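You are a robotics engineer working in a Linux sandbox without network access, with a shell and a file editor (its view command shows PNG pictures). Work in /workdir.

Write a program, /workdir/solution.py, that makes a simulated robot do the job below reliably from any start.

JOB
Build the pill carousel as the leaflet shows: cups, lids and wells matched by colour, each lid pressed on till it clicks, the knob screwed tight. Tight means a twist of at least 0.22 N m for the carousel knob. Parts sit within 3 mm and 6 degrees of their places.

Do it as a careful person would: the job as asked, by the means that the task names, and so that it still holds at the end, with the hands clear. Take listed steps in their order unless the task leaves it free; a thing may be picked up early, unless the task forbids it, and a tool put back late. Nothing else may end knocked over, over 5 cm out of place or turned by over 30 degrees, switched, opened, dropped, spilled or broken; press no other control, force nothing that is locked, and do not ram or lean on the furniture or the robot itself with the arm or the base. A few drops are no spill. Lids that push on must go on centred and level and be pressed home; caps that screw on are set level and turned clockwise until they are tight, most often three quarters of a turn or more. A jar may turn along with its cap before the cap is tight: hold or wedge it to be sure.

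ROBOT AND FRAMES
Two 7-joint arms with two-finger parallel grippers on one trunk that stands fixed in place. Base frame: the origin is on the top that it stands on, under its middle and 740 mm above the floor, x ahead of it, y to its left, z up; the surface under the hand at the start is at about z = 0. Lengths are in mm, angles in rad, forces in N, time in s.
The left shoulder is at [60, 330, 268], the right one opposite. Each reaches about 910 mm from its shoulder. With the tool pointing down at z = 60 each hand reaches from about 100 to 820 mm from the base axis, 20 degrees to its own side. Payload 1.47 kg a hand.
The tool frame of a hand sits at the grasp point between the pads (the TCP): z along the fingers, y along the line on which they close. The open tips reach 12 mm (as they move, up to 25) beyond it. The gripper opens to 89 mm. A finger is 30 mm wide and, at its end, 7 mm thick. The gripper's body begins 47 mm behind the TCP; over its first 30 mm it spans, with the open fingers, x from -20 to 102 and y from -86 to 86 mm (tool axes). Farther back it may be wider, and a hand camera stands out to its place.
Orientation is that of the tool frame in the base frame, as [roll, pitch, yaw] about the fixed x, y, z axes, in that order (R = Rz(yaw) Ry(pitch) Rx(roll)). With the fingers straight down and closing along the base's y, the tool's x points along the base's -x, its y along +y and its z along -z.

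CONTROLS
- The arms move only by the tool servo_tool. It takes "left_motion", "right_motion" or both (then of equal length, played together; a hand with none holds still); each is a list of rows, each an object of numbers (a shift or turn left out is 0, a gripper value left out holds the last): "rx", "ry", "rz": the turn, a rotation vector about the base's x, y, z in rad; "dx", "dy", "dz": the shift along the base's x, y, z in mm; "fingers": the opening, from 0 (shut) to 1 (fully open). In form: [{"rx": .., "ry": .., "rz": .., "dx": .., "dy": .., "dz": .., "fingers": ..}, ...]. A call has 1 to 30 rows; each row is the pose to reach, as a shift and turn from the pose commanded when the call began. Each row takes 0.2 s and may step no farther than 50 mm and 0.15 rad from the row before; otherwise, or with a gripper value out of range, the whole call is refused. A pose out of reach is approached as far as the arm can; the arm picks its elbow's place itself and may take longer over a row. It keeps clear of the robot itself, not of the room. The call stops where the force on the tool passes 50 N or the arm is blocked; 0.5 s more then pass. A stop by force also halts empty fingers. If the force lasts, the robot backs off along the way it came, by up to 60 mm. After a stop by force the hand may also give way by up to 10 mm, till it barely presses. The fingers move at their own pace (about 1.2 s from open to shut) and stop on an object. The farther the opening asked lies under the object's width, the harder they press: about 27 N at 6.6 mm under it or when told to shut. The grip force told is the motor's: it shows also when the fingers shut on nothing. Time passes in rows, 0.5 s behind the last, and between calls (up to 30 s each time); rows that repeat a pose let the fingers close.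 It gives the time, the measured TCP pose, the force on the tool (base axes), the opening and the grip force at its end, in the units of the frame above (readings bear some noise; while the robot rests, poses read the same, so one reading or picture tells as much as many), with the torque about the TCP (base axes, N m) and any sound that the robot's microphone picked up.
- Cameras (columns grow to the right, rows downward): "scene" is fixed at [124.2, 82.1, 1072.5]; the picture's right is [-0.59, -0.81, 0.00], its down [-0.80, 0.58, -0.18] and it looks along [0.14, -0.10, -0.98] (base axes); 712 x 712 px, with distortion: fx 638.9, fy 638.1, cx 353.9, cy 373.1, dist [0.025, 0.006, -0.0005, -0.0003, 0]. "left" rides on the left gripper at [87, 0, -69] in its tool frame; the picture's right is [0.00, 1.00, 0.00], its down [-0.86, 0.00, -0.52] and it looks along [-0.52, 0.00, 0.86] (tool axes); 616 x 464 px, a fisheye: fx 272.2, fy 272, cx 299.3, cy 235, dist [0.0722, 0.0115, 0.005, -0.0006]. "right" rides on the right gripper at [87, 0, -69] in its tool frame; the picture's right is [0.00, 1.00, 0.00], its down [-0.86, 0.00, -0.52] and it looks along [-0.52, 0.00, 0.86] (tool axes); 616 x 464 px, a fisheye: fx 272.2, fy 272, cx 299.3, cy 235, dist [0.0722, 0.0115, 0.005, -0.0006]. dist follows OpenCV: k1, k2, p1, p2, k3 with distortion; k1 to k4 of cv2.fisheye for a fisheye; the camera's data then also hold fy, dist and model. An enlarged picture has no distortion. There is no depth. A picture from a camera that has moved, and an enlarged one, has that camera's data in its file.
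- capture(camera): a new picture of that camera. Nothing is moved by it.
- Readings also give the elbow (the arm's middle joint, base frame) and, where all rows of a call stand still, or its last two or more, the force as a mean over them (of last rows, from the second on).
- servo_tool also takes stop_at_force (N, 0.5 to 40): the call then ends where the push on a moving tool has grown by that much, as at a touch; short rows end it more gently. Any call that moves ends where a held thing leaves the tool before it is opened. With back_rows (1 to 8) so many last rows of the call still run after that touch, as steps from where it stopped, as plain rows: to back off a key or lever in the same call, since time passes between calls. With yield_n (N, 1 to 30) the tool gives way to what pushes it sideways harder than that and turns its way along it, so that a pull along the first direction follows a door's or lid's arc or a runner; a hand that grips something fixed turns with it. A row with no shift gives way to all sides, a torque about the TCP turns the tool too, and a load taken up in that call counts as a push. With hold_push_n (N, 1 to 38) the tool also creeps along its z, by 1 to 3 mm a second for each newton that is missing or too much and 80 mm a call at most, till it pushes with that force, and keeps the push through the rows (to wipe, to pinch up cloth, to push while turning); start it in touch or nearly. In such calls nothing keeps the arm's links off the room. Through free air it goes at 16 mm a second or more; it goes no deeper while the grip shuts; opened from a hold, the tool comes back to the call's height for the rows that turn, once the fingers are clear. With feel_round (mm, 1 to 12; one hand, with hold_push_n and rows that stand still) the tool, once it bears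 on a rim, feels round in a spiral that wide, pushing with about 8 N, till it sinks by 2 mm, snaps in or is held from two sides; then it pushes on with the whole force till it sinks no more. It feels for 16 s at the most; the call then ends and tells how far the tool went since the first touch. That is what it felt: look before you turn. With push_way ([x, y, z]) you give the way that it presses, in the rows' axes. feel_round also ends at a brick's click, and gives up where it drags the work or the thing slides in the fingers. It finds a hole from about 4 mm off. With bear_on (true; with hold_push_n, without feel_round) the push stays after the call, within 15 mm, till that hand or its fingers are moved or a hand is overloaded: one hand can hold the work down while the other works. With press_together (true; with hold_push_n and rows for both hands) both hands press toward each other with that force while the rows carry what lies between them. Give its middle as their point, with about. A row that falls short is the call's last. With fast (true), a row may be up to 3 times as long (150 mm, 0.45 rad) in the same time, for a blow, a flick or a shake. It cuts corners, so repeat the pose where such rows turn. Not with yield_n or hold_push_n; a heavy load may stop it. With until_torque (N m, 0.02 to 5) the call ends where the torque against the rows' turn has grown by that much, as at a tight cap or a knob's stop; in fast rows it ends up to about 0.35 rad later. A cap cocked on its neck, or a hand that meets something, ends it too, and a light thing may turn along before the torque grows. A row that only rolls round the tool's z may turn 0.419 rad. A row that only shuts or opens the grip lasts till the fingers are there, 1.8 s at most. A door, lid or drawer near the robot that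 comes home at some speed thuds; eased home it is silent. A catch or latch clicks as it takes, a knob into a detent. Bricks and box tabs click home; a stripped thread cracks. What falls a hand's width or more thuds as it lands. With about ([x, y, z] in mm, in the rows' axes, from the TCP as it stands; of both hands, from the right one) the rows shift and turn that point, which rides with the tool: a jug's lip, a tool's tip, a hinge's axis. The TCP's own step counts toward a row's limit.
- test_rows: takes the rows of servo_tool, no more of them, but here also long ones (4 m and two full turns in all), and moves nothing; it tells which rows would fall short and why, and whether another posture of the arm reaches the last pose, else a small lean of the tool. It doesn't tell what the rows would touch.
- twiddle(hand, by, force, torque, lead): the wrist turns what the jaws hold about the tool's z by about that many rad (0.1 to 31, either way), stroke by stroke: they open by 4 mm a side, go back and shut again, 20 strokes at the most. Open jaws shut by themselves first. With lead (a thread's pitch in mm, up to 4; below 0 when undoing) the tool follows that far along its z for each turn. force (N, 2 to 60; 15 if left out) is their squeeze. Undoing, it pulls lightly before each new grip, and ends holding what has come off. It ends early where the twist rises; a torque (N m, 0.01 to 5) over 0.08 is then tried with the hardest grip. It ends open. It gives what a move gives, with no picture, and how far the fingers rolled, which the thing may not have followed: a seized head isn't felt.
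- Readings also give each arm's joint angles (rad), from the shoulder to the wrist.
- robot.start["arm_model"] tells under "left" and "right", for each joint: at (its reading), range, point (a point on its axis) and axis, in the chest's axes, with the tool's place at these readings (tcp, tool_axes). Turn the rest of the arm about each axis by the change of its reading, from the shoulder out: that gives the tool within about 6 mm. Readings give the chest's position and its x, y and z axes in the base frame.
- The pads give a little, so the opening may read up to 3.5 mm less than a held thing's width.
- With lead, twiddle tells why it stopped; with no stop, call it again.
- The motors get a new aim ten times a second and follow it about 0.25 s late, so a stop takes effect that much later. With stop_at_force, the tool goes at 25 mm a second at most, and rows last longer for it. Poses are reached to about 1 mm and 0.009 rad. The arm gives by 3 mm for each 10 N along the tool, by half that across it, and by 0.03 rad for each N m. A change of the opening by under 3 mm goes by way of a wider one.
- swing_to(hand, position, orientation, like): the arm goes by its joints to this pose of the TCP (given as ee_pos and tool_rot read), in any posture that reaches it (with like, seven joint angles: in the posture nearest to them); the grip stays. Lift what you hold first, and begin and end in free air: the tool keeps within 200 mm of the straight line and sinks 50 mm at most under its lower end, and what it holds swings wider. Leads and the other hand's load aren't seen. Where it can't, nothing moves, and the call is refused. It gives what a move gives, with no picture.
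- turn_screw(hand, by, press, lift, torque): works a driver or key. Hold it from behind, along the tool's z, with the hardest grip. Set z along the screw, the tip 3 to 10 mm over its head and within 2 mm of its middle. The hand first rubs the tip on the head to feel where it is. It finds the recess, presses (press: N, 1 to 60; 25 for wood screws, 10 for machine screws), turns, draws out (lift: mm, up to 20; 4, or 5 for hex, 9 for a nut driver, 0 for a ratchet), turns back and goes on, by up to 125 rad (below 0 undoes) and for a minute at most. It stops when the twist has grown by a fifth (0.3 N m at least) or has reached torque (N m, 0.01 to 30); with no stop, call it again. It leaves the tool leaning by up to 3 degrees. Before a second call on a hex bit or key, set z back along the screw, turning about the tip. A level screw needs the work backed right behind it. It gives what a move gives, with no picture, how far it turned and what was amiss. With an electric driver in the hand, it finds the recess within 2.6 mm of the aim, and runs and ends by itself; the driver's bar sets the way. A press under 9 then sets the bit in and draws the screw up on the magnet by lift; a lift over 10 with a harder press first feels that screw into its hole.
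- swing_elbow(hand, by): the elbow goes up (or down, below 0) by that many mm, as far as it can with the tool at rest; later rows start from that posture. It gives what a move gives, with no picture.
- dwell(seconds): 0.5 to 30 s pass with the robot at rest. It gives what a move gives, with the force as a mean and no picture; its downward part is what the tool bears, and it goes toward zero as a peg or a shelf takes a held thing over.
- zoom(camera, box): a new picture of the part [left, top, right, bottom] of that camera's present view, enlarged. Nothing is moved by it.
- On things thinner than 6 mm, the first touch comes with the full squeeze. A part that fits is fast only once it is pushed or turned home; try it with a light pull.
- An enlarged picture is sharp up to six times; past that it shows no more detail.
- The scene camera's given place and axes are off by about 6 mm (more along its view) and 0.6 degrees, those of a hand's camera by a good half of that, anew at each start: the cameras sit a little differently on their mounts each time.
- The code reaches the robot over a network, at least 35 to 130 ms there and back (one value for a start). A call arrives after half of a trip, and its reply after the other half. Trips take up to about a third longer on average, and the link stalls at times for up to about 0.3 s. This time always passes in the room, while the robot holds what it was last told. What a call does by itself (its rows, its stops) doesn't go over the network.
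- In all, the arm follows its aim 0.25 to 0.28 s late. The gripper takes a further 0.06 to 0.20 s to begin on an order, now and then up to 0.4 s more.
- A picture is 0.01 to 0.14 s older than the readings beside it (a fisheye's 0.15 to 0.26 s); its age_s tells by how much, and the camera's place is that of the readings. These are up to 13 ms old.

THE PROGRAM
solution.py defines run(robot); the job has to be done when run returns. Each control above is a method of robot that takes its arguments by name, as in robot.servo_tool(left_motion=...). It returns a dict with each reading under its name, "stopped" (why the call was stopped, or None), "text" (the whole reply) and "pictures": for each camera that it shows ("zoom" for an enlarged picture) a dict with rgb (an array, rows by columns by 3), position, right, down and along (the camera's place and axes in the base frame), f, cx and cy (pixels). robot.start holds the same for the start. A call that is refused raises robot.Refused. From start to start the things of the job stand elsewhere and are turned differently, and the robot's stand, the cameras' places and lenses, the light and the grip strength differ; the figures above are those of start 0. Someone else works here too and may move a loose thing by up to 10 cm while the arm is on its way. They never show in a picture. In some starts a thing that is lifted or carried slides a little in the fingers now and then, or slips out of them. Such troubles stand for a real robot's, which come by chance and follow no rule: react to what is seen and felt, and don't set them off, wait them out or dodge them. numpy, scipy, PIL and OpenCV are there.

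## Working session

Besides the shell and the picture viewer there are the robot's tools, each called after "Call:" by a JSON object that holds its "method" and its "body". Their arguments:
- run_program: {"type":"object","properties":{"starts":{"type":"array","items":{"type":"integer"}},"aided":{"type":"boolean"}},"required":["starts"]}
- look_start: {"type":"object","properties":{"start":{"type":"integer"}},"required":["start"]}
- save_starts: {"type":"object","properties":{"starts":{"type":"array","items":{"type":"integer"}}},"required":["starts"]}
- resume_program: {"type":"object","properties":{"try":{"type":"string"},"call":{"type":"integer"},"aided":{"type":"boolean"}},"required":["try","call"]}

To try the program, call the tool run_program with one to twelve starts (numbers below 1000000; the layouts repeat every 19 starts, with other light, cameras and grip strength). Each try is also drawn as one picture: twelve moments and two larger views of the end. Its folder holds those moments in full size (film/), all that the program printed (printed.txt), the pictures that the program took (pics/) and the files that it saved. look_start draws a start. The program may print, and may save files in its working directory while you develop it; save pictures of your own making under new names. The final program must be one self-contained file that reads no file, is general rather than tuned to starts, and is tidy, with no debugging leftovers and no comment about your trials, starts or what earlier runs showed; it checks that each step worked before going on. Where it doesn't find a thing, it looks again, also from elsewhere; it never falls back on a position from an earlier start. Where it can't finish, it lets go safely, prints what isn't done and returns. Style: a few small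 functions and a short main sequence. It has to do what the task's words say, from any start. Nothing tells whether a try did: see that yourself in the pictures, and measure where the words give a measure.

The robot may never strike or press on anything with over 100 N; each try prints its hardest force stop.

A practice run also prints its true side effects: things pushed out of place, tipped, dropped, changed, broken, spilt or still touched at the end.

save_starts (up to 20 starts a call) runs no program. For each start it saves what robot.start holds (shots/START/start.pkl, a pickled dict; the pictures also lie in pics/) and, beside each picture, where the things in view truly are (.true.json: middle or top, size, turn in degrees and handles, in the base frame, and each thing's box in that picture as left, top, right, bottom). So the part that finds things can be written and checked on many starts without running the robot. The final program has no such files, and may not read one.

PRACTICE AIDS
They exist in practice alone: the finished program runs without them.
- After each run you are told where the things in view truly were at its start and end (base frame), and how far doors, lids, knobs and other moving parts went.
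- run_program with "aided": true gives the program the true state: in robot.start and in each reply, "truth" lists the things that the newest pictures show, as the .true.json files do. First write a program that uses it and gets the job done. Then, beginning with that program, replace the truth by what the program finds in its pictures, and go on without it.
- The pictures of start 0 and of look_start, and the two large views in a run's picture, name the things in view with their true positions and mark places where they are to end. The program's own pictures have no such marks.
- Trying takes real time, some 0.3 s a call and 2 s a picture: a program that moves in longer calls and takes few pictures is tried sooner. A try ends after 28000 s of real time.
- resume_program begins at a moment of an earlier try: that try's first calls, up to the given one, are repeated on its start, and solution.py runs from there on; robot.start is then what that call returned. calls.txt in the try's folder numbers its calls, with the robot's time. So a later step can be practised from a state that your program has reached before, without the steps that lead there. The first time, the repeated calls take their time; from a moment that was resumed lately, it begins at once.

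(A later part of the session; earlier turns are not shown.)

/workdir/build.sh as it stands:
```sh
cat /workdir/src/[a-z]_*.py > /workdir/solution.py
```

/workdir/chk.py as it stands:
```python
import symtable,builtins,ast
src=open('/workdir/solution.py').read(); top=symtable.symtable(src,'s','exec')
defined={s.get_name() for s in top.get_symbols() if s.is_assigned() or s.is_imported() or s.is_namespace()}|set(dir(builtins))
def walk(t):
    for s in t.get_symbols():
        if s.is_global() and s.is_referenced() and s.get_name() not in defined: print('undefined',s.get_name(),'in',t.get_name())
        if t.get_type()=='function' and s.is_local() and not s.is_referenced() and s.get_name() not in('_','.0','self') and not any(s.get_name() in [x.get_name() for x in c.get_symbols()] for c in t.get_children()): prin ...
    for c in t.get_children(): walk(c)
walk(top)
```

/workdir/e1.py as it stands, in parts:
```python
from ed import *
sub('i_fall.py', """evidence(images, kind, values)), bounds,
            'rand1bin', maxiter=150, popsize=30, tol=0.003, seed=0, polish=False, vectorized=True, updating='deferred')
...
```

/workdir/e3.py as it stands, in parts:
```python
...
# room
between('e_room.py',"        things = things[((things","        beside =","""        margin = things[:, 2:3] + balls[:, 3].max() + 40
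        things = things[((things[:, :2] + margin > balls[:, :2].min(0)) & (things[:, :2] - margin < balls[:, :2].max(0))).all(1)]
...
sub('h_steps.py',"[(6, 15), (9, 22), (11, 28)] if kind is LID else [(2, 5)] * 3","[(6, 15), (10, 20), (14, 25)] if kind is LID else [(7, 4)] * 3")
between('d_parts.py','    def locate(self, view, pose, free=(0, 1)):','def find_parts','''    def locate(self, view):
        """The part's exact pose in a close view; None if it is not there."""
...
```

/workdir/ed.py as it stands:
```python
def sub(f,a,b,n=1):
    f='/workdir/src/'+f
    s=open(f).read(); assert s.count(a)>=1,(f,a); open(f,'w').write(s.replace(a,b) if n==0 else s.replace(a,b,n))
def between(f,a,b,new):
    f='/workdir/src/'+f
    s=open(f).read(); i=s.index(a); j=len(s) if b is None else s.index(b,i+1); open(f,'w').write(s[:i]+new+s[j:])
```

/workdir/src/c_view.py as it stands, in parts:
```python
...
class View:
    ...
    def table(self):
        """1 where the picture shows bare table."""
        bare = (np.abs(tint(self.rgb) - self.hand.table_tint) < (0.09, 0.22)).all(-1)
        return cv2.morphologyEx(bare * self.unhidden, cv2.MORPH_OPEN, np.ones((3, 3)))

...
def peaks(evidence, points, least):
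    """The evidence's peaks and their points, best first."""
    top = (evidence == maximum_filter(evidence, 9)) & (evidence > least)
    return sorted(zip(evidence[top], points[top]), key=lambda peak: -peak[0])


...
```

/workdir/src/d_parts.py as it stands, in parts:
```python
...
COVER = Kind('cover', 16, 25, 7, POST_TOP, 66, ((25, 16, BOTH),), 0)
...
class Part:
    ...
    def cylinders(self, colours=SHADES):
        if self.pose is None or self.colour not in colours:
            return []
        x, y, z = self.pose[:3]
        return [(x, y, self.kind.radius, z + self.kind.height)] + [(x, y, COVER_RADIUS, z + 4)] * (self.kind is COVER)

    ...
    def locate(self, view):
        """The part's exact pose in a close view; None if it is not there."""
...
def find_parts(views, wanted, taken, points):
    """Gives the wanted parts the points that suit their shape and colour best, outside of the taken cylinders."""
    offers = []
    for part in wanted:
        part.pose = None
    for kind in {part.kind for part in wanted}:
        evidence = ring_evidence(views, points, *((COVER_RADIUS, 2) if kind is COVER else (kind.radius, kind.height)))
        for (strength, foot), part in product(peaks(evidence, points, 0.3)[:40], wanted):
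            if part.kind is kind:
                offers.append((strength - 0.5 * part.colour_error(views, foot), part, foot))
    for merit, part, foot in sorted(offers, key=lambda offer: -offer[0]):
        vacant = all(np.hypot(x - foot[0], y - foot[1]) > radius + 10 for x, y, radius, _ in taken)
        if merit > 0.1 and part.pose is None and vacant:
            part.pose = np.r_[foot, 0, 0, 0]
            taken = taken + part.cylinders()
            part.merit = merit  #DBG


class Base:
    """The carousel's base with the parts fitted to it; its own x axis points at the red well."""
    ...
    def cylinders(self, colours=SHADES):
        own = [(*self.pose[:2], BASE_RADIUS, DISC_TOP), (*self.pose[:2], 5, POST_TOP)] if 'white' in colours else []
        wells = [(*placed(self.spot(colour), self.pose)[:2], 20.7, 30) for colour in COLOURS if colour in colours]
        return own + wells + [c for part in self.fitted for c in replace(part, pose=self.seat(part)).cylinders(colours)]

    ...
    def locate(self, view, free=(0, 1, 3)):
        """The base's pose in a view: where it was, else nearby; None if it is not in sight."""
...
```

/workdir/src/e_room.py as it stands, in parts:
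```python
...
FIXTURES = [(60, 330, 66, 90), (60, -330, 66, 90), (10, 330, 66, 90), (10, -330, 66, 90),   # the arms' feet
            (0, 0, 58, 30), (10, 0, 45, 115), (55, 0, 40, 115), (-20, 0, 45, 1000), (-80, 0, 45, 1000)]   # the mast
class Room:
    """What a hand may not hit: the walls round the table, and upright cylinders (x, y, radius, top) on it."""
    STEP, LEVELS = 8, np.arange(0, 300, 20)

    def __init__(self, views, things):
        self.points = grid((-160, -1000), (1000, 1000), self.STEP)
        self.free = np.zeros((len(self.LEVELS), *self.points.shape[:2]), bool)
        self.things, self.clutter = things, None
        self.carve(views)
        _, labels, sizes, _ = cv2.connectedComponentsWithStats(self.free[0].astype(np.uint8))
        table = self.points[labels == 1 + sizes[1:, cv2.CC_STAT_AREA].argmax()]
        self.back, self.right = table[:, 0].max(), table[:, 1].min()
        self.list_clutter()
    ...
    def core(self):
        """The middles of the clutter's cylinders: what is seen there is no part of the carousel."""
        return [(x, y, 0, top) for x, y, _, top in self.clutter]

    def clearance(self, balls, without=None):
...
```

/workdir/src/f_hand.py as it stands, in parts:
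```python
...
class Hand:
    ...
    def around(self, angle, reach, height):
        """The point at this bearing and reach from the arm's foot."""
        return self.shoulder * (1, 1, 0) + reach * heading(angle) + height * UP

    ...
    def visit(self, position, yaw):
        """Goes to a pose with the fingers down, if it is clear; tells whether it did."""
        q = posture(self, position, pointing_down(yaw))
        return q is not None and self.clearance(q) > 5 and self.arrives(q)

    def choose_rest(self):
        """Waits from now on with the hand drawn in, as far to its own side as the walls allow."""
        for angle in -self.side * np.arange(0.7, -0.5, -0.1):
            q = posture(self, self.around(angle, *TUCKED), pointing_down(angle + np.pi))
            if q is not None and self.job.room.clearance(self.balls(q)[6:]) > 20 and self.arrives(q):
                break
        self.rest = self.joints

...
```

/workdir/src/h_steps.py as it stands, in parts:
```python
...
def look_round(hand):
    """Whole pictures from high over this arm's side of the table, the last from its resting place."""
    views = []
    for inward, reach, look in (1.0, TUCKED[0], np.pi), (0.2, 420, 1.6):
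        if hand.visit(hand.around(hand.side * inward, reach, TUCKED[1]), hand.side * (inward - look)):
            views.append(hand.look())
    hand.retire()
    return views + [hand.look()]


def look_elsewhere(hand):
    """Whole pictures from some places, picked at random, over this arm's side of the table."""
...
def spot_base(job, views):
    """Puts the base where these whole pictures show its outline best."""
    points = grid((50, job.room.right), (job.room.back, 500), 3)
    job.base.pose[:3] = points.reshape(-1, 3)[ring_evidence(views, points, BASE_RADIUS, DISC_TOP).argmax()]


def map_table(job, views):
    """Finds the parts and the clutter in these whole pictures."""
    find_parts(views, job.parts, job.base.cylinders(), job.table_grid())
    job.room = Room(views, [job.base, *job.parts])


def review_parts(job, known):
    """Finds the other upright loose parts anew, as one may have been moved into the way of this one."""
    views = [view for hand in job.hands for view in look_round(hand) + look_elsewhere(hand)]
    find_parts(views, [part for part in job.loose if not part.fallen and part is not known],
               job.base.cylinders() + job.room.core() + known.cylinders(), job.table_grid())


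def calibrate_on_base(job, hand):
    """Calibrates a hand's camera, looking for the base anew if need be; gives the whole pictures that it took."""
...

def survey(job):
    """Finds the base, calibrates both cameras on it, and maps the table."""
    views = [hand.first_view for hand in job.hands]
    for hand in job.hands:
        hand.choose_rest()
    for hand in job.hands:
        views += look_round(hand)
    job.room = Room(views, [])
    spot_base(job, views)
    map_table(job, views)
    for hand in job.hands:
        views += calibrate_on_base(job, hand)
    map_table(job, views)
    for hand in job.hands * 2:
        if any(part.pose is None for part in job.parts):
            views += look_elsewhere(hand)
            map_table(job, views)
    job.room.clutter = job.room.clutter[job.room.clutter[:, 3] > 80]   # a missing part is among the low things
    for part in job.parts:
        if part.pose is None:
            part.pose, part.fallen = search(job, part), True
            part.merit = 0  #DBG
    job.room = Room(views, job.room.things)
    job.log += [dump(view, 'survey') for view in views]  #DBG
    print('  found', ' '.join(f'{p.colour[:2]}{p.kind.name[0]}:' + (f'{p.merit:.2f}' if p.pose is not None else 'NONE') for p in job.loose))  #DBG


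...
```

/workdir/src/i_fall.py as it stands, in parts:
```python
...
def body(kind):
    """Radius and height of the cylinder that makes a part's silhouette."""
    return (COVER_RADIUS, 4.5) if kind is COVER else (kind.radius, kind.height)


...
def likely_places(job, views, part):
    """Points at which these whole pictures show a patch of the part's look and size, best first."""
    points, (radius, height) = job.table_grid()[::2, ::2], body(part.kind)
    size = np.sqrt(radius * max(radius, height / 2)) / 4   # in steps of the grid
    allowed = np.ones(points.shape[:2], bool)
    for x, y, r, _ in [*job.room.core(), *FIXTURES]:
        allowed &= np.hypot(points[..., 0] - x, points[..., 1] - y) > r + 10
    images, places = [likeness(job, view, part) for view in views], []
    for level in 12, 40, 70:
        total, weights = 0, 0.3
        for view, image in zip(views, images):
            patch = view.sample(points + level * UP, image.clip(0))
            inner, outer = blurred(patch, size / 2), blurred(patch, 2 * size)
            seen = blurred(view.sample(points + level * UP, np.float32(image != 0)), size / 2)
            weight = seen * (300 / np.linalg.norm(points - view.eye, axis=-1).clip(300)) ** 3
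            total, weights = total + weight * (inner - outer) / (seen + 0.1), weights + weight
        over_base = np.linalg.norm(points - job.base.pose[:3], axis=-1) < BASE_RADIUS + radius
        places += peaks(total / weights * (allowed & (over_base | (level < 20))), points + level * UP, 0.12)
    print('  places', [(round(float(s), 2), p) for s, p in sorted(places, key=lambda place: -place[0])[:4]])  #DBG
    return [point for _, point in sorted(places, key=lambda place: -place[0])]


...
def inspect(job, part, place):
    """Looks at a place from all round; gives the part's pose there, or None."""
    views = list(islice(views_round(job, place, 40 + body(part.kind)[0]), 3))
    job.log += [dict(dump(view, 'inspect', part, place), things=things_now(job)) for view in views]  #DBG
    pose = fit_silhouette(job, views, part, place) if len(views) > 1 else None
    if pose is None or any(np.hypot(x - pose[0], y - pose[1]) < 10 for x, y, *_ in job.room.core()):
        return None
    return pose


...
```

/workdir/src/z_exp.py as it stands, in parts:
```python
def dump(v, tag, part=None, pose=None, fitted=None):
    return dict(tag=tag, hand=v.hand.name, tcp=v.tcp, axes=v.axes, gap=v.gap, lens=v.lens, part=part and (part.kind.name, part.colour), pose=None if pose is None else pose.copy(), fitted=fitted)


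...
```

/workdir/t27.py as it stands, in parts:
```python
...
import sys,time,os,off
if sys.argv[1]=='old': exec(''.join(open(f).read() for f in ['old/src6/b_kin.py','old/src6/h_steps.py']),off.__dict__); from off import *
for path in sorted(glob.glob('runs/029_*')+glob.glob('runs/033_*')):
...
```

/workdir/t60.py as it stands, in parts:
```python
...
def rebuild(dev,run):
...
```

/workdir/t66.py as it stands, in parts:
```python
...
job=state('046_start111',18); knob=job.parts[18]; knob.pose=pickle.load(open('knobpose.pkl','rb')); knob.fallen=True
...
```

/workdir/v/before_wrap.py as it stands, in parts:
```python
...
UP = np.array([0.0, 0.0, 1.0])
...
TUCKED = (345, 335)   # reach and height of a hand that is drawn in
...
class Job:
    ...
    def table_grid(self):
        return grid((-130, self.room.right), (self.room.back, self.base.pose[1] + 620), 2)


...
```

```bash
cd /workdir; cat src/c_view.py src/b_kin.py; cat off.py t60.py
```

```text
# ---------------------------------------------------------------- pictures

def tint(rgb):
    """Colour without brightness: the log ratios red/green and green/blue."""
    return -np.diff(np.log(rgb + 4), axis=-1)


def blurred(image, sigma):
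    return cv2.GaussianBlur(image, (0, 0), sigma)


def grid(low, high, step):
    """Points on the table between two corners, x along the rows."""
    x, y = np.mgrid[low[0]:high[0]:step, low[1]:high[1]:step]
    return np.stack([x, y, 0 * x], -1).astype(float)


def to_pixels(lens, rays):
    """Where rays, given in the camera's axes, fall in its picture."""
    radial = np.hypot(rays[..., 0], rays[..., 1]) + 1e-9
    if lens.get('model') == 'fisheye':
        angle = np.minimum(np.arctan2(radial, rays[..., 2]), 1.5)
        scale = angle * np.polyval([*lens['dist'][::-1], 1], angle ** 2) / radial
    else:
        scale = 1 / np.maximum(rays[..., 2], 1)
    return rays[..., :2] * scale[..., None] * (lens['f'], lens.get('fy', lens['f'])) + (lens['cx'], lens['cy'])


class View:
    """A hand camera's picture, placed by the tool's pose and the camera's mount."""

    def __init__(self, hand, picture):
        self.hand, self.lens = hand, picture
        self.tcp, self.axes, self.gap = hand.position, hand.axes, hand.gap
        self.rgb = blurred(picture['rgb'].astype(np.float32), 0.8)

    def given_mount(self):
        """The camera's place and turn in the tool's axes, by the picture's own data."""
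        camera = self.axes.T @ np.c_[self.lens['right'], self.lens['down'], self.lens['along']]
        return np.r_[(self.lens['position'] - self.tcp) @ self.axes, Rotation.from_matrix(camera).as_rotvec()]

    def place_by(self, mount):
        """Takes the tool's pose from the picture's own data, for this given mount."""
        change = Rotation.from_rotvec(self.given_mount()[3:]) * Rotation.from_rotvec(-mount[3:])
        self.axes = self.axes @ change.as_matrix()
        self.tcp = self.lens['position'] - self.axes @ mount[:3]

    @property
    def eye(self):
        return self.tcp + self.axes @ self.hand.mount[:3]

    def pixels(self, points):
        camera = self.axes @ Rotation.from_rotvec(self.hand.mount[3:]).as_matrix()
        return to_pixels(self.lens, (points - self.eye) @ camera)

    def sample(self, points, image=None):
        """The picture (or an image of its size) at a 2D array of points in the room; 0 outside of it."""
        return cv2.remap(self.rgb if image is None else image, self.pixels(points).astype(np.float32), None,
                         cv2.INTER_LINEAR)

    @cached_property
    def unhidden(self):
        """1 where the picture shows the room, 0 on the gripper and outside of the lens's circle."""
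        lit = np.uint8(self.rgb.max(-1) > 8)
        mask = cv2.fillConvexPoly(lit, cv2.convexHull(cv2.findNonZero(lit)), 1)
        for *centre, radius in gripper_balls(self.tcp, self.axes, self.gap)[:-2]:
            if (centre - self.tcp) @ self.axes[:, 2] > -90:
                size = self.lens['f'] * (radius + 3) / np.linalg.norm(centre - self.eye)
                cv2.circle(mask, self.pixels(np.array(centre)).astype(int).tolist(), int(size), 0, -1)
        return cv2.erode(mask, np.ones((5, 5)), borderValue=0)

    def table(self):
        """1 where the picture shows bare table."""
        bare = (np.abs(tint(self.rgb) - self.hand.table_tint) < (0.09, 0.22)).all(-1)
        return cv2.morphologyEx(bare * self.unhidden, cv2.MORPH_OPEN, np.ones((3, 3)))

    def table_light(self):
        """The brightness of the bare table, in this picture or else in the hand's first."""
        table = self.table() > 0
        return np.median(self.rgb.mean(-1)[table]) + 1 if table.mean() > 0.02 else self.hand.first_view.table_light()


def edge_field(colour):
    """An image's edges as complex numbers: their strength (up to 1), and twice their normal's angle from axis 0."""
    layers = np.dstack([2 * tint(colour), np.log(colour.mean(-1) + 4)])
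    slope = np.gradient(layers, axis=0) + 1j * np.gradient(layers, axis=1)
    return (slope ** 2).sum(-1) / ((abs(slope) ** 2).sum(-1) + 0.07 ** 2)


def ring_evidence(views, points, radius, height):
    """For each point of a grid, how well the views show the edge of a level circle over it (up to 1)."""
    step = points[1, 0, 0] - points[0, 0, 0]
    offsets = np.arange(-(radius // step) - 2, radius // step + 3) * step
    spoke = offsets[:, None] + 1j * offsets
    ring = np.exp(-((abs(spoke) - radius) / step) ** 2)
    kernel = ring / ring.sum() * np.exp(2j * np.angle(spoke))
    total, weights = 0, 0.5
    for view in views:
        edge = edge_field(view.sample(points + height * UP))
        score = cv2.filter2D(edge.real, -1, kernel.real) + cv2.filter2D(edge.imag, -1, kernel.imag)
        seen = cv2.filter2D(view.sample(points + height * UP, view.unhidden) * 1.0, -1, abs(kernel))
        weight = (seen > 0.6) * (400 / np.linalg.norm(points - view.eye, axis=-1).clip(350)) ** 3
        total, weights = total + weight * score, weights + weight
    return total / weights


def peaks(evidence, points, least):
    """The evidence's peaks and their points, best first."""
    top = (evidence == maximum_filter(evidence, 9)) & (evidence > least)
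    return sorted(zip(evidence[top], points[top]), key=lambda peak: -peak[0])


FAR, NEAR, BOTH = 1, -1, 0   # the side of a circle, seen from the camera, that makes a clean edge


def outline(circles):
    """Points round circles (x, y, z, radius, side), each with its outward direction and the circle's side."""
    rows = [(np.array([x, y, z]) + radius * outward, outward, side) for x, y, z, radius, side in circles
            for outward in heading(np.linspace(0, 2 * np.pi, 48 if radius < 50 else 144, endpoint=False))]
    return tuple(np.array(column) for column in zip(*rows))


def placed(points, pose):
    """Points of a thing in the room, for its pose: x, y, z, yaw, and its lean about the room's x and y."""
    return points @ (Rotation.from_rotvec([*pose[4:], 0]).as_matrix() @ turn_z(pose[3])).T + pose[:3]


def find_edges(view, shape, pose, reach):
    """Looks across a thing's outline for the strongest edge; gives the points, their edge pixels and normals."""
    points, outward, side = shape
    here = placed(points, pose)
    facing = ((placed(points + outward, pose) - here) * (here - view.eye)).sum(1)
    pixel = view.pixels(here)
    along = view.pixels(placed(points + 0.1 * np.cross(UP, outward), pose)) - pixel
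    normal = along[:, ::-1] * (1, -1) / np.linalg.norm(along, axis=1, keepdims=True)
    scale = np.linalg.norm(view.pixels(here + view.axes[:, 1]) - pixel, axis=1)[:, None]   # pixels per mm
    offsets = np.linspace(-reach, reach, 41)
    line = pixel[:, None] + (offsets * scale)[..., None] * normal[:, None]
    colours = np.dstack([map_coordinates(view.rgb[..., k], line.T[::-1], order=1, cval=np.nan).T for k in range(3)])
    slope = np.linalg.norm(np.gradient(colours, offsets, axis=1), axis=-1)
    wanted = (facing * side >= 0) & np.isfinite(slope).all(1) & (view.sample(here[None], view.unhidden)[0] > 0)
    best = np.nan_to_num(slope).argmax(1)
    found = wanted & (best > 0) & (best < 40) & (slope.max(1) > 5)
    return points[found], line[found, best[found]], (normal / scale)[found], wanted.sum()


def misfit(view, edges, pose):
    """How far, in mm, the edges that were found lie from the outline."""
    points, pixels, normals, _ = edges
    return ((view.pixels(placed(points, pose)) - pixels) * normals).sum(1)


def fit_outline(view, shape, pose, free, reaches=(3, 2, 1.2, 1.2)):
    """Moves the free numbers of a pose till the outline lies on edges; gives it and the share that does."""
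    pose = np.array(pose, float)

    def errors(values):
        pose[free] = values
        return np.r_[misfit(view, edges, pose), 0.02 * (values - first) / size]

    first, size = pose[free], np.repeat([1, 0.02], 3)[free]
    for reach in reaches:
        edges = find_edges(view, shape, pose, reach)
        pose[free] = least_squares(errors, pose[free], loss='cauchy', f_scale=reach / 5, x_scale=size).x
    return pose, (abs(misfit(view, edges, pose)) < 0.4).sum() / max(edges[-1], 20)


# ---------------------------------------------------------------- the shape of an arm

UPPER_ARM, FOREARM, WRIST = np.array([[52.5, 0, 293], [-77.5, 0, 342.5], [-76, 0, 246.8]])
TUCKED = (345, 335)   # reach and height of a hand that is drawn in
FINGER_TIP = 24.2     # how far the nearly shut tips reach beyond the TCP
LINKS = [             # the right arm as capsules: joint frame, two ends, radius
    (0, (0, 0, -200), (0, 0, -60), 55), (0, (0, -15, 0), (0, 90, 0), 52),
    (1, (0, 85, 50), (0, 70, 100), 52), (1, (0, 30, 130), (0, 0, 200), 50),
    (2, (-30, 10, -50), (0, 25, 0), 52), (3, (0, -30, 0), (0, -85, 0), 52),
    (3, (-40, -80, 20), (-77, -60, 70), 52), (3, (-77, -25, 110), (-77, 0, 190), 48),
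    (4, (0, -30, -110), (0, -68, 0), 42), (5, (0, -20, 0), (0, 25, 0), 46),
    (5, (-76, 0, -20), (-76, 0, 95), 46)]


def joint_frames(hand, q):
    """Axes and origin of each joint's frame; the last is the tool's."""
    side = hand.side
    r1 = turn_z(side * q[0])
    r2 = r1 @ turn_y(q[1])
    r3 = r2 @ turn_z(side * q[2])
    r4 = r3 @ turn_y(q[3])
    r5 = r4 @ turn_z(side * q[4])
    r6 = r5 @ turn_y(q[5])
    elbow = hand.shoulder + r3 @ UPPER_ARM
    wrist = elbow + r4 @ FOREARM
    return [(r1, hand.shoulder), (r2, hand.shoulder), (r3, elbow), (r4, elbow), (r5, wrist), (r6, wrist),
            (r6 @ turn_z(side * q[6] + np.pi), wrist + r6 @ WRIST)]


def within_limits(hand, q):
    return (q > hand.limits[:, 0] + 0.06).all() and (q < hand.limits[:, 1] - 0.06).all()


def posture(hand, position, axes, swivel=0.0):
    """Elbow-up joint angles for a tool pose, the wrist swivelled out of the arm's plane; None if out of reach."""
    side, azimuth = hand.side, bearing(position - hand.shoulder)
    roll = wrap(swivel - bearing(axes.T @ heading(azimuth)))
    r6 = axes @ turn_z(np.pi - roll)
    to_wrist = position - r6 @ WRIST - hand.shoulder
    upper, fore = np.linalg.norm(UPPER_ARM), np.linalg.norm(FOREARM)
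    bend = (to_wrist @ to_wrist - upper ** 2 - fore ** 2) / (2 * upper * fore)
    if abs(bend) > 1:
        return None
    q4 = np.arccos(bend) + np.arctan2(*UPPER_ARM[::2]) - np.arctan2(*FOREARM[::2])
    v, w = turn_y(-q4) @ UPPER_ARM + FOREARM, r6.T @ to_wrist
    if abs(w[1]) > abs(v[0]):
        return None
    q5 = np.arcsin(-w[1] / v[0])
    q6 = wrap(np.arctan2(v[0] * np.cos(q5), v[2]) - np.arctan2(w[0], w[2]))
    m = r6 @ turn_y(-q6) @ turn_z(-q5) @ turn_y(-q4)
    k = 1 if m[:, 2] @ heading(azimuth) > 0 else -1
    q = np.array([side * bearing(k * m[:, 2]), k * np.arccos(m[2, 2]), side * np.arctan2(k * m[2, 1], -k * m[2, 0]),
                  q4, side * q5, q6, side * roll])
    return q if within_limits(hand, q) else None


def straight_way(hand, q, goal):
    """The first, middle and last posture of a straight move of the TCP, with the least motion of the joints."""
    way, (axes, start) = [q], joint_frames(hand, q)[-1]
    for target in [*np.linspace(start, goal, 5)[1:], goal, goal]:
        turns, origins = map(np.array, zip(*joint_frames(hand, way[-1])))
        hinges = np.where(np.arange(7)[:, None] % 2, turns[:, :, 1], hand.side * turns[:, :, 2])
        levers = origins[6] - origins[[0, 0, 0, 3, 4, 5, 6]]
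        error = np.r_[target - origins[6], np.cross(turns[6].T, axes.T).sum(0) / 2]
        way.append(way[-1] + np.linalg.pinv(np.c_[np.cross(hinges, levers), hinges].T) @ error)
    return [q, way[2], way[-1]] if np.linalg.norm(error) < 1 and within_limits(hand, np.array(way)) else []


def arm_balls(hand, q):
    """The arm as rows of x, y, z, radius, from the shoulder out."""
    frames = joint_frames(hand, q)
    return np.vstack([np.c_[np.linspace(a, b, 3) * (1, hand.side, 1) @ frames[k][0].T + frames[k][1], [radius] * 3]
                      for k, a, b, radius in LINKS])


def gripper_balls(position, axes, gap):
    """The gripper with its camera as rows of x, y, z, radius."""
    half = gap / 2
    tip = np.sqrt(55 ** 2 - (half - 9) ** 2) - 30
    finger = [(x, half + out, tip - back, radius) for x in (-9.5, 0, 9.5)
              for out, back, radius in ((3.5, 5.5, 5.5), (6, 17, 7.5), (8, 30, 9))]
    finger += [(0, half + 13, tip - 48, 15), (0, half / 2 + 46, -62 + (45 - half) / 3, 15), (0, 30, -80, 35)]
    balls = np.array(finger + [(x, -y, z, radius) for x, y, z, radius in finger]
                     + [(0, 0, -125, 46), (-42, 0, -98, 26), (87, 0, -71, 25), (58, 0, -100, 20)])
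    return np.c_[balls[:, :3] @ axes.T + position, balls[:, 3]]


def ball_distance(these, those):
    between = np.linalg.norm(these[:, None, :3] - those[:, :3], axis=-1)
    return (between - these[:, 3:] - those[:, 3]).min()


# offline helpers
import glob, types, pickle, numpy as np, geo
from PIL import Image
import os
SRC=''.join(open(f).read() for f in sorted(glob.glob('/workdir/'+os.environ.get('SRC','src')+'/[a-y]_*.py')))
exec(compile(SRC,'all','exec'))
class FakeRobot:
    class Refused(Exception): pass
    def __init__(s,st): s.start=st
def load_run(path):
    D=pickle.load(open(path+'/views.pkl','rb')); job=Job(FakeRobot(D['start'])); H={h.name:h for h in job.hands}; V=[]
    for d in D['views']:
        v=View(H[d['hand']],d['lens']); v.tcp,v.axes,v.gap,v.tag=d['tcp'],d['axes'],d['gap'],d['tag']; V.append(v)
    return job,V
def save(ims,cols,name='v/a.png',scale=1):
    ims=[np.clip(i,0,255).astype(np.uint8) for i in ims]; h=max(i.shape[0] for i in ims); w=max(i.shape[1] for i in ims)
    M=np.zeros((h*((len(ims)+cols-1)//cols),w*cols,3),np.uint8)
    for k,i in enumerate(ims): M[k//cols*h:k//cols*h+i.shape[0],k%cols*w:k%cols*w+i.shape[1]]=i if i.ndim==3 else i[...,None]
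    Image.fromarray(cv2.resize(M,None,fx=scale,fy=scale,interpolation=cv2.INTER_AREA)).save(name)
def show_room(room):
    im=np.zeros((580,1000,3),np.uint8)
    for x,y,r,t in room.clutter: cv2.circle(im,(int((1000-y)/2),int((1000-x)/2)),4,[int(c) for c in cv2.applyColorMap(np.uint8([[t*0.85]]),cv2.COLORMAP_JET)[0,0,::-1]],-1)
    for x,y,r,t in [c for p in room.things for c in p.cylinders()]+FIXTURES: cv2.circle(im,(int((1000-y)/2),int((1000-x)/2)),int(r/2),(255,255,255),1)
    cv2.line(im,(int((1000-room.right)/2),0),(int((1000-room.right)/2),600),(255,255,255)); cv2.line(im,(0,int((1000-room.back)/2)),(1000,int((1000-room.back)/2)),(255,255,255))
    return im
class KinRobot(FakeRobot):
    def __init__(s,st): s.start=st; s.r=dict(st); s.log=[]
    def swing_to(s,hand,position,orientation,like):
        s.r=dict(s.r); s.r[hand+'_ee_pos']=position; s.r[hand+'_tool_rot']=orientation; s.r[hand+'_joint angles']=like; s.log.append((hand,np.round(position))); return s.r
    def dwell(s,seconds): return s.r
def calibrated(s):
    path,mounts,pose=pickle.load(open('cal.pkl','rb'))[s]; job,V=load_run(path)
    for h,m in zip(job.hands[::-1],mounts): h.mount=m
    base=Base(); base.pose=pose
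    return job,[h.first_view for h in job.hands]+[v for v in V if v.tag=='survey'],base
KINDS=dict(cup=CUP,lid=LID,sleeve=SLEEVE,cover=COVER,knob=KNOB)
def load_log(path):
    D=pickle.load(open(path+'/views.pkl','rb')); job=Job(FakeRobot(D['start'])); H={h.name:h for h in job.hands}; V=[]
    for n,(m,w) in D['mounts'].items(): H[n].mount,H[n].white=m,w
    job.base.pose=D['base']; job.D=D
    for d in D['views']:
        v=View(H[d['hand']],d['lens']); v.tcp,v.axes,v.gap,v.tag=d['tcp'],d['axes'],d['gap'],d['tag']; v.pose=d['pose']; v.fitted=d['fitted']
        v.part=d['part'] and Part(KINDS[d['part'][0]],d['part'][1]); V.append(v)
    return job,V
def draw(view,shape,pose,size=400,gain=1.5,reach=None):
    im=np.clip(view.lens['rgb']*gain,0,255).astype(np.uint8); k=size/max(im.shape[:2]); im=cv2.resize(im,None,fx=k,fy=k,interpolation=cv2.INTER_AREA if k<1 else cv2.INTER_CUBIC)
    points,outward,side=shape; here=placed(points,pose); facing=((placed(points+outward,pose)-here)*(here-view.eye)).sum(1)
    for p in view.pixels(here[facing*side>=0]):
        x,y=((p+0.5)*k-0.5).round().astype(int)
        if 0<=x<im.shape[1] and 0<=y<im.shape[0]: im[y,x]=(0,255,255)
    return im
exec(open('/workdir/src/z_exp.py').read().split('RESUME = None')[0])
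def state(folder,name): return load_state(FakeRobot(None),folder,name)

def load_fall(path):
    job,V=load_log(path)
    for v,d in zip(V,job.D['views']): v.things=d.get('things'); v.truth=d.get('truth')
    return job,V
def set_things(job,v):
    job.base.pose,n,poses,job.room.back,job.room.right,job.room.clutter=v.things
    job.base.fitted=job.parts[:n]
    for p,pose in zip(job.parts,poses): p.pose=pose
    job.room.things=[job.base,*job.parts]
    return next(p for p in job.parts if p.kind is v.part.kind and p.colour==v.part.colour)
def groups(V):
    G=[]
    for v in V:
        if v.tag=='inspect':
            if G and G[-1][-1].things is not None and np.allclose(G[-1][-1].pose,v.pose) and len(G[-1])<3 and G[-1][-1] is prev: G[-1].append(v)
            else: G.append([v])
        prev=v
    return G
def like_im(job,v,part,size=300):
    L=likeness(job,v,part); im=np.zeros(L.shape+(3,)); im[L>0.5]=(255,255,255); im[L<-0.5]=(120,80,0); im[(L<0)&(L>-0.5)]=(0,0,160)
    k=size/max(L.shape); return cv2.resize(im,None,fx=k,fy=k,interpolation=cv2.INTER_AREA)
def pic(v,size=300,gain=1.5):
    k=size/max(v.rgb.shape[:2]); return cv2.resize(np.clip(v.lens['rgb']*gain,0,255),None,fx=k,fy=k,interpolation=cv2.INTER_AREA)
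import json
def file_view(hand,path,mount):
    L=json.load(open(path+'.json')); L['rgb']=np.array(Image.open(path+'.png').convert('RGB'))
    v=View(hand,L); cam=Rotation.from_matrix(np.c_[L['right'],L['down'],L['along']]).as_matrix()
    v.axes=cam@Rotation.from_rotvec(mount[3:]).as_matrix().T; v.tcp=np.array(L['position'])-v.axes@mount[:3]; return v
def calib_views(run):
    """the close views of each hand in the survey"""
    D=pickle.load(open(run+'/views.pkl','rb')); job=Job(FakeRobot(D['start'])); R,L=job.hands
    files=sorted(f[:-5] for f in glob.glob(run+'/pics/*.json')); first=next(i for i,f in enumerate(files) if f.endswith('zoom')); out={R:[],L:[]}; hand=R; whole=0
    for i,f in enumerate(files[first:first+13],first):
        if f.endswith('zoom'):
            if files[i+1].endswith('left'): hand=L
            out[hand].append(file_view(hand,f,hand.mount))
        elif f.endswith('left'):
            whole+=1
            if whole==2: break
    return job,out,D
from off import *
import sys
def rebuild(dev,run):
    D=pickle.load(open(f'runs/{dev}/views.pkl','rb')); job=Job(FakeRobot(D['start'])); H={h.name:h for h in job.hands}
    given={n:h.mount.copy() for n,h in H.items()}
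    for n,(m,w) in D['mounts'].items(): H[n].mount,H[n].white=m,w
    job.base.pose=D['base'].copy()
    files=sorted((f[:-5] for f in glob.glob(f'runs/{run}/pics/*.json')),key=lambda f:int(f.split('/')[-1].split('_')[0]))
    def view(f,name=None):
        name=name or f.split('_')[-1]; v=file_view(H[name],f,given[name]); v.n=int(f.split('/')[-1].split('_')[0]); return v
    return job,files,view,D
if __name__=='__main__':
    job,files,view,D=rebuild('046_start112','045_start112')
    V=[view(f) for f in files if f.endswith(('left','right')) and int(f.split('/')[-1].split('_')[0])<=60]
    job.room=Room(V,[])
    map_table(job,V)
    for p in job.parts: print(p,None if p.pose is None else p.pose[:2],round(getattr(p,'merit',0),2))
    print(job.room.back,job.room.right)
    lid=job.parts[15]; pts=job.table_grid(); ev=ring_evidence(V,pts,LID.radius,LID.height)
    for s,foot in peaks(ev,pts,0.15)[:40]: print(round(s,2),foot[:2],round(lid.colour_error(V,foot),2))
    save([pic(v,400) for v in V],4,'v/a.png')
```

```bash
cd /workdir; cat > e5.py <<'EOF'
from ed import *
sub('h_steps.py','''    for inward, reach, look in (1.0, TUCKED[0], np.pi), (0.2, 420, 1.6):
        if hand.visit(hand.around(hand.side * inward, reach, TUCKED[1]), hand.side * (inward - look)):
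''','''    for inward, reach, height, look in (1.0, *TUCKED, np.pi), (0.2, 420, TUCKED[1], 1.6), (-0.2, 290, 260, 0.6):
        if hand.visit(hand.around(hand.side * inward, reach, height), hand.side * (inward - look)):
''')
between('h_steps.py','def map_table','def review_parts','''def map_table(job, views):
    """Finds the parts and the clutter in these whole pictures; tells whether no part is left in doubt."""
    sure = find_parts(views, job.parts, job.base.cylinders(), job.table_grid())
    job.room = Room(views, [job.base, *job.parts])
    return sure


''')
between('h_steps.py','def survey','    job.log += [dump(view, \'survey\')','''def survey(job):
    """Finds the base, calibrates both cameras on it, and maps the table."""
    views = [hand.first_view for hand in job.hands]
    for _ in range(2):   # the second round reaches into the space that the first has shown to be free
        for hand in job.hands:
            hand.choose_rest()
        for hand in job.hands:
            views += look_round(hand)
        job.room = Room(views, [])
        print('  round', len(views), job.room.back, job.room.right)  #DBG
    spot_base(job, views)
    map_table(job, views)
    for hand in job.hands:
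        views += calibrate_on_base(job, hand)
    for hand in job.hands * 2:
        if map_table(job, views):
            break
        print('  doubt', [(str(p), p.pose is not None and round(p.merit, 2)) for p in job.parts if p.pose is None or p.merit < 0.55])  #DBG
        views += look_elsewhere(hand)
    else:
        map_table(job, views)
''')
sub('d_parts.py','''    """Gives the wanted parts the points that suit their shape and colour best, outside of the taken cylinders."""
    offers = []
''','''    """Gives the wanted parts the points that suit their shape and colour best, outside of the taken cylinders.

    Tells whether each of them was found beyond doubt."""
    offers, sure = [], 0
''')
sub('d_parts.py','''            taken = taken + part.cylinders()
            part.merit = merit  #DBG
''','''            taken = taken + part.cylinders()
            sure += merit > 0.55 or part.kind is COVER
            part.merit = merit  #DBG
    return sure == len(wanted)
''')
sub('e_room.py','''    STEP, LEVELS = 8, np.arange(0, 300, 20)
''','''    STEP, LEVELS = 8, np.arange(0, 300, 20)
    LOW = 80   # clutter up to this height may be a part that was not known for one
''')
sub('e_room.py','''        """The middles of the clutter's cylinders: what is seen there is no part of the carousel."""
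        return [(x, y, 0, top) for x, y, _, top in self.clutter]
''','''        """The middles of the clutter's cylinders: what is seen there is hardly a part of the carousel."""
        return [(x, y, 0, top) for x, y, _, top in self.clutter]

    def forget(self, place, radius):
        """Takes the low clutter round a place off the map."""
        apart = np.linalg.norm(self.clutter[:, :2] - place[:2], axis=1)
        self.clutter = self.clutter[(apart > radius) | (self.clutter[:, 3] > self.LOW)]
''')
sub('i_fall.py','''    allowed = np.ones(points.shape[:2], bool)
    for x, y, r, _ in [*job.room.core(), *FIXTURES]:
        allowed &= np.hypot(points[..., 0] - x, points[..., 1] - y) > r + 10
''','''    odds = np.ones(points.shape[:2])
    for x, y, r, top in [*job.room.core(), *FIXTURES]:
        taken = np.hypot(points[..., 0] - x, points[..., 1] - y) < r + 10
        odds[taken] = odds[taken].clip(0, 0.4 * (r == 0 and top <= Room.LOW))
''')
sub('i_fall.py','''peaks(total / weights * (allowed & (over_base | (level < 20))), points + level * UP, 0.12)''','''peaks(total / weights * odds * (over_base | (level < 20)), points + level * UP, 0.12)''')
sub('i_fall.py','''    if pose is None or any(np.hypot(x - pose[0], y - pose[1]) < 10 for x, y, *_ in job.room.core()):
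        return None
    return pose
''','''    if pose is not None and any(np.hypot(x - pose[0], y - pose[1]) < 10 for x, y, *_ in job.room.core()):
        if pose[4:].any() or any(replace(part, pose=pose).locate(view) is None for view in views):
            return None   # where the map has clutter, only the exact outline counts
        job.room.forget(pose, sum(body(part.kind)) + 10)
        print('  was clutter', part, pose)  #DBG
    return pose
''')
EOF
python e5.py && sh build.sh && python chk.py; cat src/z_exp.py; cat t66.py | head -50
```

```text
unused local frames in arm_balls
unused local centre in colour_error
unused local radius in colour_error
unused local around in colour_match
unused local shape in calibrate
unused local reach in calibrate
unused local table in carve
unused local without in clearance
unused local order in __init__
unused local hand in approaches
unused local part in approaches
unused local tilt in approaches
unused local effort in plan_carry
unused local shape in held_pose
unused local over in views_round
unused local job in fit_silhouette
unused local index in save_state
def dump(v, tag, part=None, pose=None, fitted=None):
    return dict(tag=tag, hand=v.hand.name, tcp=v.tcp, axes=v.axes, gap=v.gap, lens=v.lens, part=part and (part.kind.name, part.colour), pose=None if pose is None else pose.copy(), fitted=fitted)


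def things_now(job):
    return job.base.pose.copy(), len(job.base.fitted), [None if p.pose is None else p.pose.copy() for p in job.parts], job.room.back, job.room.right, job.room.clutter


def save_state(job, name):
    index = {id(p): k for k, p in enumerate(job.parts)}
    print('-- call', job.calls, 'state', name)
    pickle.dump(dict(calls=job.calls, reply={k: v for k, v in job.reply.items() if k != 'pictures'}, base=job.base.pose, fitted=[index[id(p)] for p in job.base.fitted], poses=[p.pose for p in job.parts],
                     room=(job.room.back, job.room.right, job.room.clutter),
                     hands=[(h.mount, h.white, h.rest, None, h.commanded, h.held and index[id(h.held)]) for h in job.hands]), open(f'state_{name}.pkl', 'wb'))


def load_state(robot, folder, name):
    class Proxy:
        start = pickle.load(open(f'/workdir/runs/{folder}/views.pkl', 'rb'))['start']
        def __getattr__(self, what): return getattr(robot, what)
    job, S = Job(Proxy()), pickle.load(open(f'/workdir/runs/{folder}/state_{name}.pkl', 'rb'))
    job.reply, job.calls, job.base.pose, job.base.fitted, job.settled = S['reply'], S['calls'], S['base'], [job.parts[k] for k in S['fitted']], False
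    for p, pose in zip(job.parts, S['poses']): p.pose = pose
    job.room.back, job.room.right, job.room.clutter = S['room']
    job.room.things = [job.base, *job.parts]
    for h, (h.mount, h.white, h.rest, h.grip, h.commanded, held) in zip(job.hands, S['hands']): h.held = None if held is None else job.parts[held]
    return job


RESUME = None


def run(robot):
    t0 = time.time()
    job = load_state(robot, *RESUME) if RESUME else Job(robot)
    try:
        if not RESUME:
            survey(job)
        for part in job.loose:
            save_state(job, len(job.base.fitted))
            fit(job, part)
        save_state(job, 19)
    except Trouble as trouble:
        print('TROUBLE', trouble)
    finally:
        stand_clear(job)
        print('\n' * 3000 + 'END', job.reply['time'], time.time() - t0, len(job.base.fitted))
        pickle.dump(dict(start=job.robot.start, views=job.log, moves=job.moves, mounts={h.name: (h.mount, h.white) for h in job.hands}, base=job.base.pose), open('views.pkl', 'wb'))
from off import *
import time
job=state('046_start111',18); knob=job.parts[18]; knob.pose=pickle.load(open('knobpose.pkl','rb')); knob.fallen=True
for h in job.hands:
    job.reply[h.name+'_joint angles']=h.rest
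def terms(self,q,gap,without):
    balls, others = self.balls(q, gap), self.other.balls(self.other.rest)
    fc = ball_distance(balls[33:], np.r_[balls[:3], others[:3]]) - 22
    balls[:33, 3] += 8
    body = balls[6:][balls[6:, 3] > 10]
    fing=balls[balls[:,3]<10]
    return np.array([self.job.room.clearance(body, without),self.job.room.clearance(fing, without),(body[:, 2] - body[:, 3]).min() - 3, ball_distance(balls[27:], balls[:12]) + 2, ball_distance(balls[18:27], balls[:9]) + 4, ball_distance(balls, others) - 5, fc])
kind=KNOB; middle=placed(kind.height/2*UP,knob.pose); R=[]
for hand,yaw,tilt,(x,z),sw in product(job.hands,np.radians(np.arange(0,360,15)),np.arange(-1.2,1.25,0.15),[(0,20),(8,20),(-8,20),(0,16)],SWIVELS):
    axes=pointing_down(yaw,tilt); under=x*np.sin(tilt)+15*abs(np.sin(tilt))+(FINGER_TIP-z)*np.cos(tilt)
    if 10.5-under<2: continue
    q=posture(hand,middle-axes@(x,0,z),axes,sw)
    if q is not None:
        t=terms(hand,q,48,knob); R.append((t.min(),hand.name,round(np.degrees(yaw)),round(tilt,2),x,z,sw,t))
R.sort(key=lambda r:-r[0])
print('room body, room fingers, table, self, self2, other, columns')
for r in R[:14]: print(r[1:7],np.round(r[7],1))
for job.leeway in (0,8,14):
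    t0=time.time(); print(job.leeway,len(grips(job,knob,np.pi/2)),len(grips(job,knob,np.pi)),time.time()-t0)
```

```bash
cd /workdir; cat > e6.py <<'EOF'
from ed import *
between('h_steps.py','    for hand in job.hands * 2:\n        if map_table','    job.log += [dump(view, \'survey\')','''    for more in chain([[]], map(look_elsewhere, job.hands * 2)):
        views += more
        if map_table(job, views):
            break
        print('  doubt', [(str(p), p.pose is not None and round(p.merit, 2)) for p in job.parts if p.pose is None or p.merit < 0.55])  #DBG
''')
sub('i_fall.py','''        odds[taken] = odds[taken].clip(0, 0.4 * (r == 0 and top <= Room.LOW))
''','''        odds[taken] = odds[taken].clip(0, 0.4 if r == 0 and top <= Room.LOW else 0)   # low clutter may be the part
''')
EOF
python e6.py && sh build.sh; cat t65.py; echo ------; cat t67.py; echo -----; cat t68.py; ls runs | tail -20
```

```text
from t64 import *
S={k:state(runs[k][5:],0) for k in sorted(runs)}
base={}
for k in S:
    job,V=load_log(runs[k]); V=[v for v in V if v.tag=='survey']; base[k]=coverage(V,pts)
    rest=[]
    h=S[k].hands[0]
    for angle in -np.arange(0.7,-0.5,-0.1):
        q=posture(h,h.around(angle,*TUCKED),pointing_down(angle+np.pi))
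        if q is not None and S[k].room.clearance(h.balls(q,89)[6:])>20: break
    print(k,round(S[k].room.right),'rest now %.1f could be %.1f'%(bearing(joint_frames(h,h.rest)[-1][1]-h.shoulder),angle))
h=S[0].hands[0]; v=h.first_view; mask=v.unhidden
res=[]
for inward,reach,height,look in product((-0.4,-0.2,0,0.2),(260,300,345),(260,335),np.arange(-3,3.2,0.4)):
    p=h.around(inward,reach,height); A=pointing_down(inward-look); q=posture(h,p,A)
    if q is None: continue
    v.tcp,v.axes=p,A; w=coverage([v],pts); ok=0; worst=[]
    for k,job in S.items():
        hh=job.hands[0]; c=min(job.room.clearance(hh.balls(q,89)[6:]),12)>8 and hh.clearance(q,89)>5
        ok+=c; region=(pts[...,0]>40)&(pts[...,0]<300)&(pts[...,1]<-400)&(pts[...,1]>job.room.right+50)&(pts[...,1]>-700)
        worst.append(np.percentile((base[k]+c*w)[region],10))
    res.append((np.mean(sorted(worst)[:6]),ok,inward,reach,height,look))
for r in sorted(res)[::-1][:16]: print(np.round(r,2))
print('always clear'); 
for r in [r for r in sorted(res)[::-1] if r[1]==19][:6]: print(np.round(r,2))
------
from t60 import *
import io,contextlib
job,files,view,D=rebuild('046_start112','045_start112')
N=lambda f:int(f.split('/')[-1].split('_')[0]); F={N(f):f for f in files}
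S=state('046_start112',15); job.room=S.room; job.room.things=[job.base]; job.base.fitted=job.parts[:15]
G=[((404,407,410),(560,248)),((425,428,431),(146,-545)),((465,468,472),(345,165)),((492,496,499),(565,298)),((502,505,508),(335,160)),((581,584,587),(482,255))]
for ns,p in G:
    W=[view(F[n],'right' if n<575 else 'left') for n in ns]
    for k in (4,7,12,15,16,18):
        part=job.parts[k]
        with contextlib.redirect_stdout(io.StringIO()): pose=fit_silhouette(job,W,part,np.r_[p,12.])
        if pose is not None:
            q=replace(part,pose=pose); r=[]
            for v in W: q.locate(v); r.append(q.note)
            print(p,part,np.round(pose,1),r if not pose[4:].any() else 'fallen',flush=True)
-----
from off import *
import io,contextlib,sys
for d in sorted(glob.glob('runs/04[0136]_start*')+glob.glob('runs/038_start*'))[int(sys.argv[1])::2]:
    if 'silhouette' not in open(d+'/printed.txt').read(): continue
    job,V=load_fall(d)
    for W in groups(V):
        if len(W)<2: continue
        part=set_things(job,W[0])
        with contextlib.redirect_stdout(io.StringIO()): pose=fit_silhouette(job,W,part,W[0].pose)
        if pose is not None and not pose[4:].any():
            q=replace(part,pose=pose); r=[]
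            for v in W: q.locate(v); r.append(q.note)
            print(d,part,np.round(pose[:2]),r,any(np.hypot(x - pose[0], y - pose[1]) < 10 for x, y, *_ in job.room.core()),flush=True)
044_start95
044_start96
044_start97
044_start98
044_start99
045_start108
045_start109
045_start110
045_start111
045_start112
045_start113
045_start114
045_start115
045_start116
045_start117
045_start118
045_start140
046_start111
046_start112
047_start16
```

```bash
cd /workdir; cat > t69.py <<'EOF'
from t60 import *
job,files,view,D=rebuild('046_start112','045_start112')
N=lambda f:int(f.split('/')[-1].split('_')[0]); F={N(f):f for f in files}
V=[view(f) for f in files if f.endswith(('left','right')) and N(f)<=60]
job.room=Room(V,[])
print('sure',map_table(job,V))
print([(str(p),round(p.merit,2)) for p in job.parts if p.pose is not None and p.merit<0.6])
lid=job.parts[15]; print(lid.pose)
c=job.room.clutter; print(c[np.hypot(c[:,0]-139,c[:,1]+561)<70])
lid.pose=None; job.base.fitted=job.parts[:15]
for p in job.parts[:15]: p.pose=None
W=[view(f) for f in files if f.endswith(('left','right')) and 380<N(f)<=424]
print([v.n for v in W])
print(likely_places(job,W,lid)[:6])
import off
G=[((404,407,410),(560,248)),((425,428,431),(146,-545)),((465,468,472),(345,165)),((492,496,499),(565,298)),((502,505,508),(335,160))]
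for ns,p in G:
    off.views_round=lambda job,place,radius: iter([view(F[n],'right') for n in ns])
    print(p,off.inspect(job,lid,np.r_[p,12.]))
c=job.room.clutter; print(c[np.hypot(c[:,0]-139,c[:,1]+561)<70])
EOF
OMP_NUM_THREADS=1 python t69.py
```

```text
sure False
[('the red cup', np.float64(0.6)), ('the yellow lid', np.float64(0.54)), ('the grey lid', np.float64(0.59)), ('the blue lid', np.float64(0.26)), ('the white cover', np.float64(0.37))]
[ 144. -552.    0.    0.    0.    0.]
[[ 108. -588.    8.   20.]
 [ 124. -588.    8.   20.]]
[395, 415, 418, 421]
  places [(0.31, array([562., 348.,  12.])), (0.25, array([530., 332.,  12.])), (0.22, array([558., 252.,  12.])), (0.21, array([ 142., -552.,   12.]))]
[array([562., 348.,  12.]), array([530., 332.,  12.]), array([558., 252.,  12.]), array([ 142., -552.,   12.]), array([322., 316.,  12.]), array([258., 316.,  12.])]
  silhouette the blue lid 3 [542.12 274.84  56.71   1.41  -0.83] [-0.18  0.57 -0.1 ] inside -0.10 beside 0.03 support 0.30
(560, 248) None
  silhouette the blue lid 3 [ 140.08 -561.4     0.      0.      0.  ] [2.43 2.42 1.08] inside 0.91 beside 0.00 support 0.74
     hollow -0.169
     hollow 0.000
(146, -545) [ 140.08 -561.4     0.      0.      0.      0.  ]
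  silhouette the blue lid 3 [344.66 169.43   0.     0.     0.  ] [1.55 1.55 0.33] inside 0.17 beside 0.00 support 0.56
(345, 165) None
  silhouette the blue lid 3 [544.16 334.76   0.     0.     0.  ] [1.62 1.62 0.67] inside 0.28 beside 0.07 support 0.54
(565, 298) None
  silhouette the blue lid 3 [345.32 169.05   0.     0.     0.  ] [1.56 1.56 0.36] inside 0.19 beside 0.00 support 0.56
(335, 160) None
[[ 108. -588.    8.   20.]
 [ 124. -588.    8.   20.]]
```

```bash
cd /workdir; OMP_NUM_THREADS=1 python t67.py; grep -c . runs/045_start112/printed.txt; cat runs/045_start112/printed.txt | head -20
```

```text
(146, -545) the blue lid [ 140.1 -561.4    0.     0.     0.     0. ] [(0.87, 0.21), (0.83, 0.16), (0.83, 0.2)]
13
An attempt at the purple cup failed, as the left arm has no clear way.
An attempt at the purple cup failed, as the left arm has no clear way.
An attempt at the blue lid failed, as the blue lid is not where it was.
An attempt at the blue lid failed, as the blue lid is not in the fingers.
An attempt at the blue lid failed, as the blue lid is not in the fingers.
An attempt at the blue lid failed, as the blue lid is not to be found.
An attempt at the blue lid failed, as the blue lid is not in the fingers.
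An attempt at the blue lid failed, as the blue lid is not to be found.
An attempt at the blue lid failed, as the blue lid is not to be found.
An attempt at the blue lid failed, as the blue lid is not to be found.
An attempt at the blue lid failed, as the blue lid is not in the fingers.
An attempt at the blue lid failed, as the blue lid is not to be found.
Stopped, as the blue lid could not be fitted. Not fitted: the blue lid, the white sleeve, the white cover, the black knob
```

```bash
cd /workdir; sh build.sh; python chk.py | grep -v "unused local"; awk 'length>120 && !/#DBG/' src/[a-y]_*.py; cat summ.sh
```

```text
# usage: summ.sh RUNPREFIX
for d in $(ls -d runs/$1_start* | sort -V); do echo "== $d $(tail -1 $d/printed.txt)"; grep -E "AGAIN|TROUBLE|heard|search|rolled [0-9]|left the|Traceback|Error|holding|NONE" $d/printed.txt | cut -c1-170 | uniq -c | head -${2:-24}; done
```

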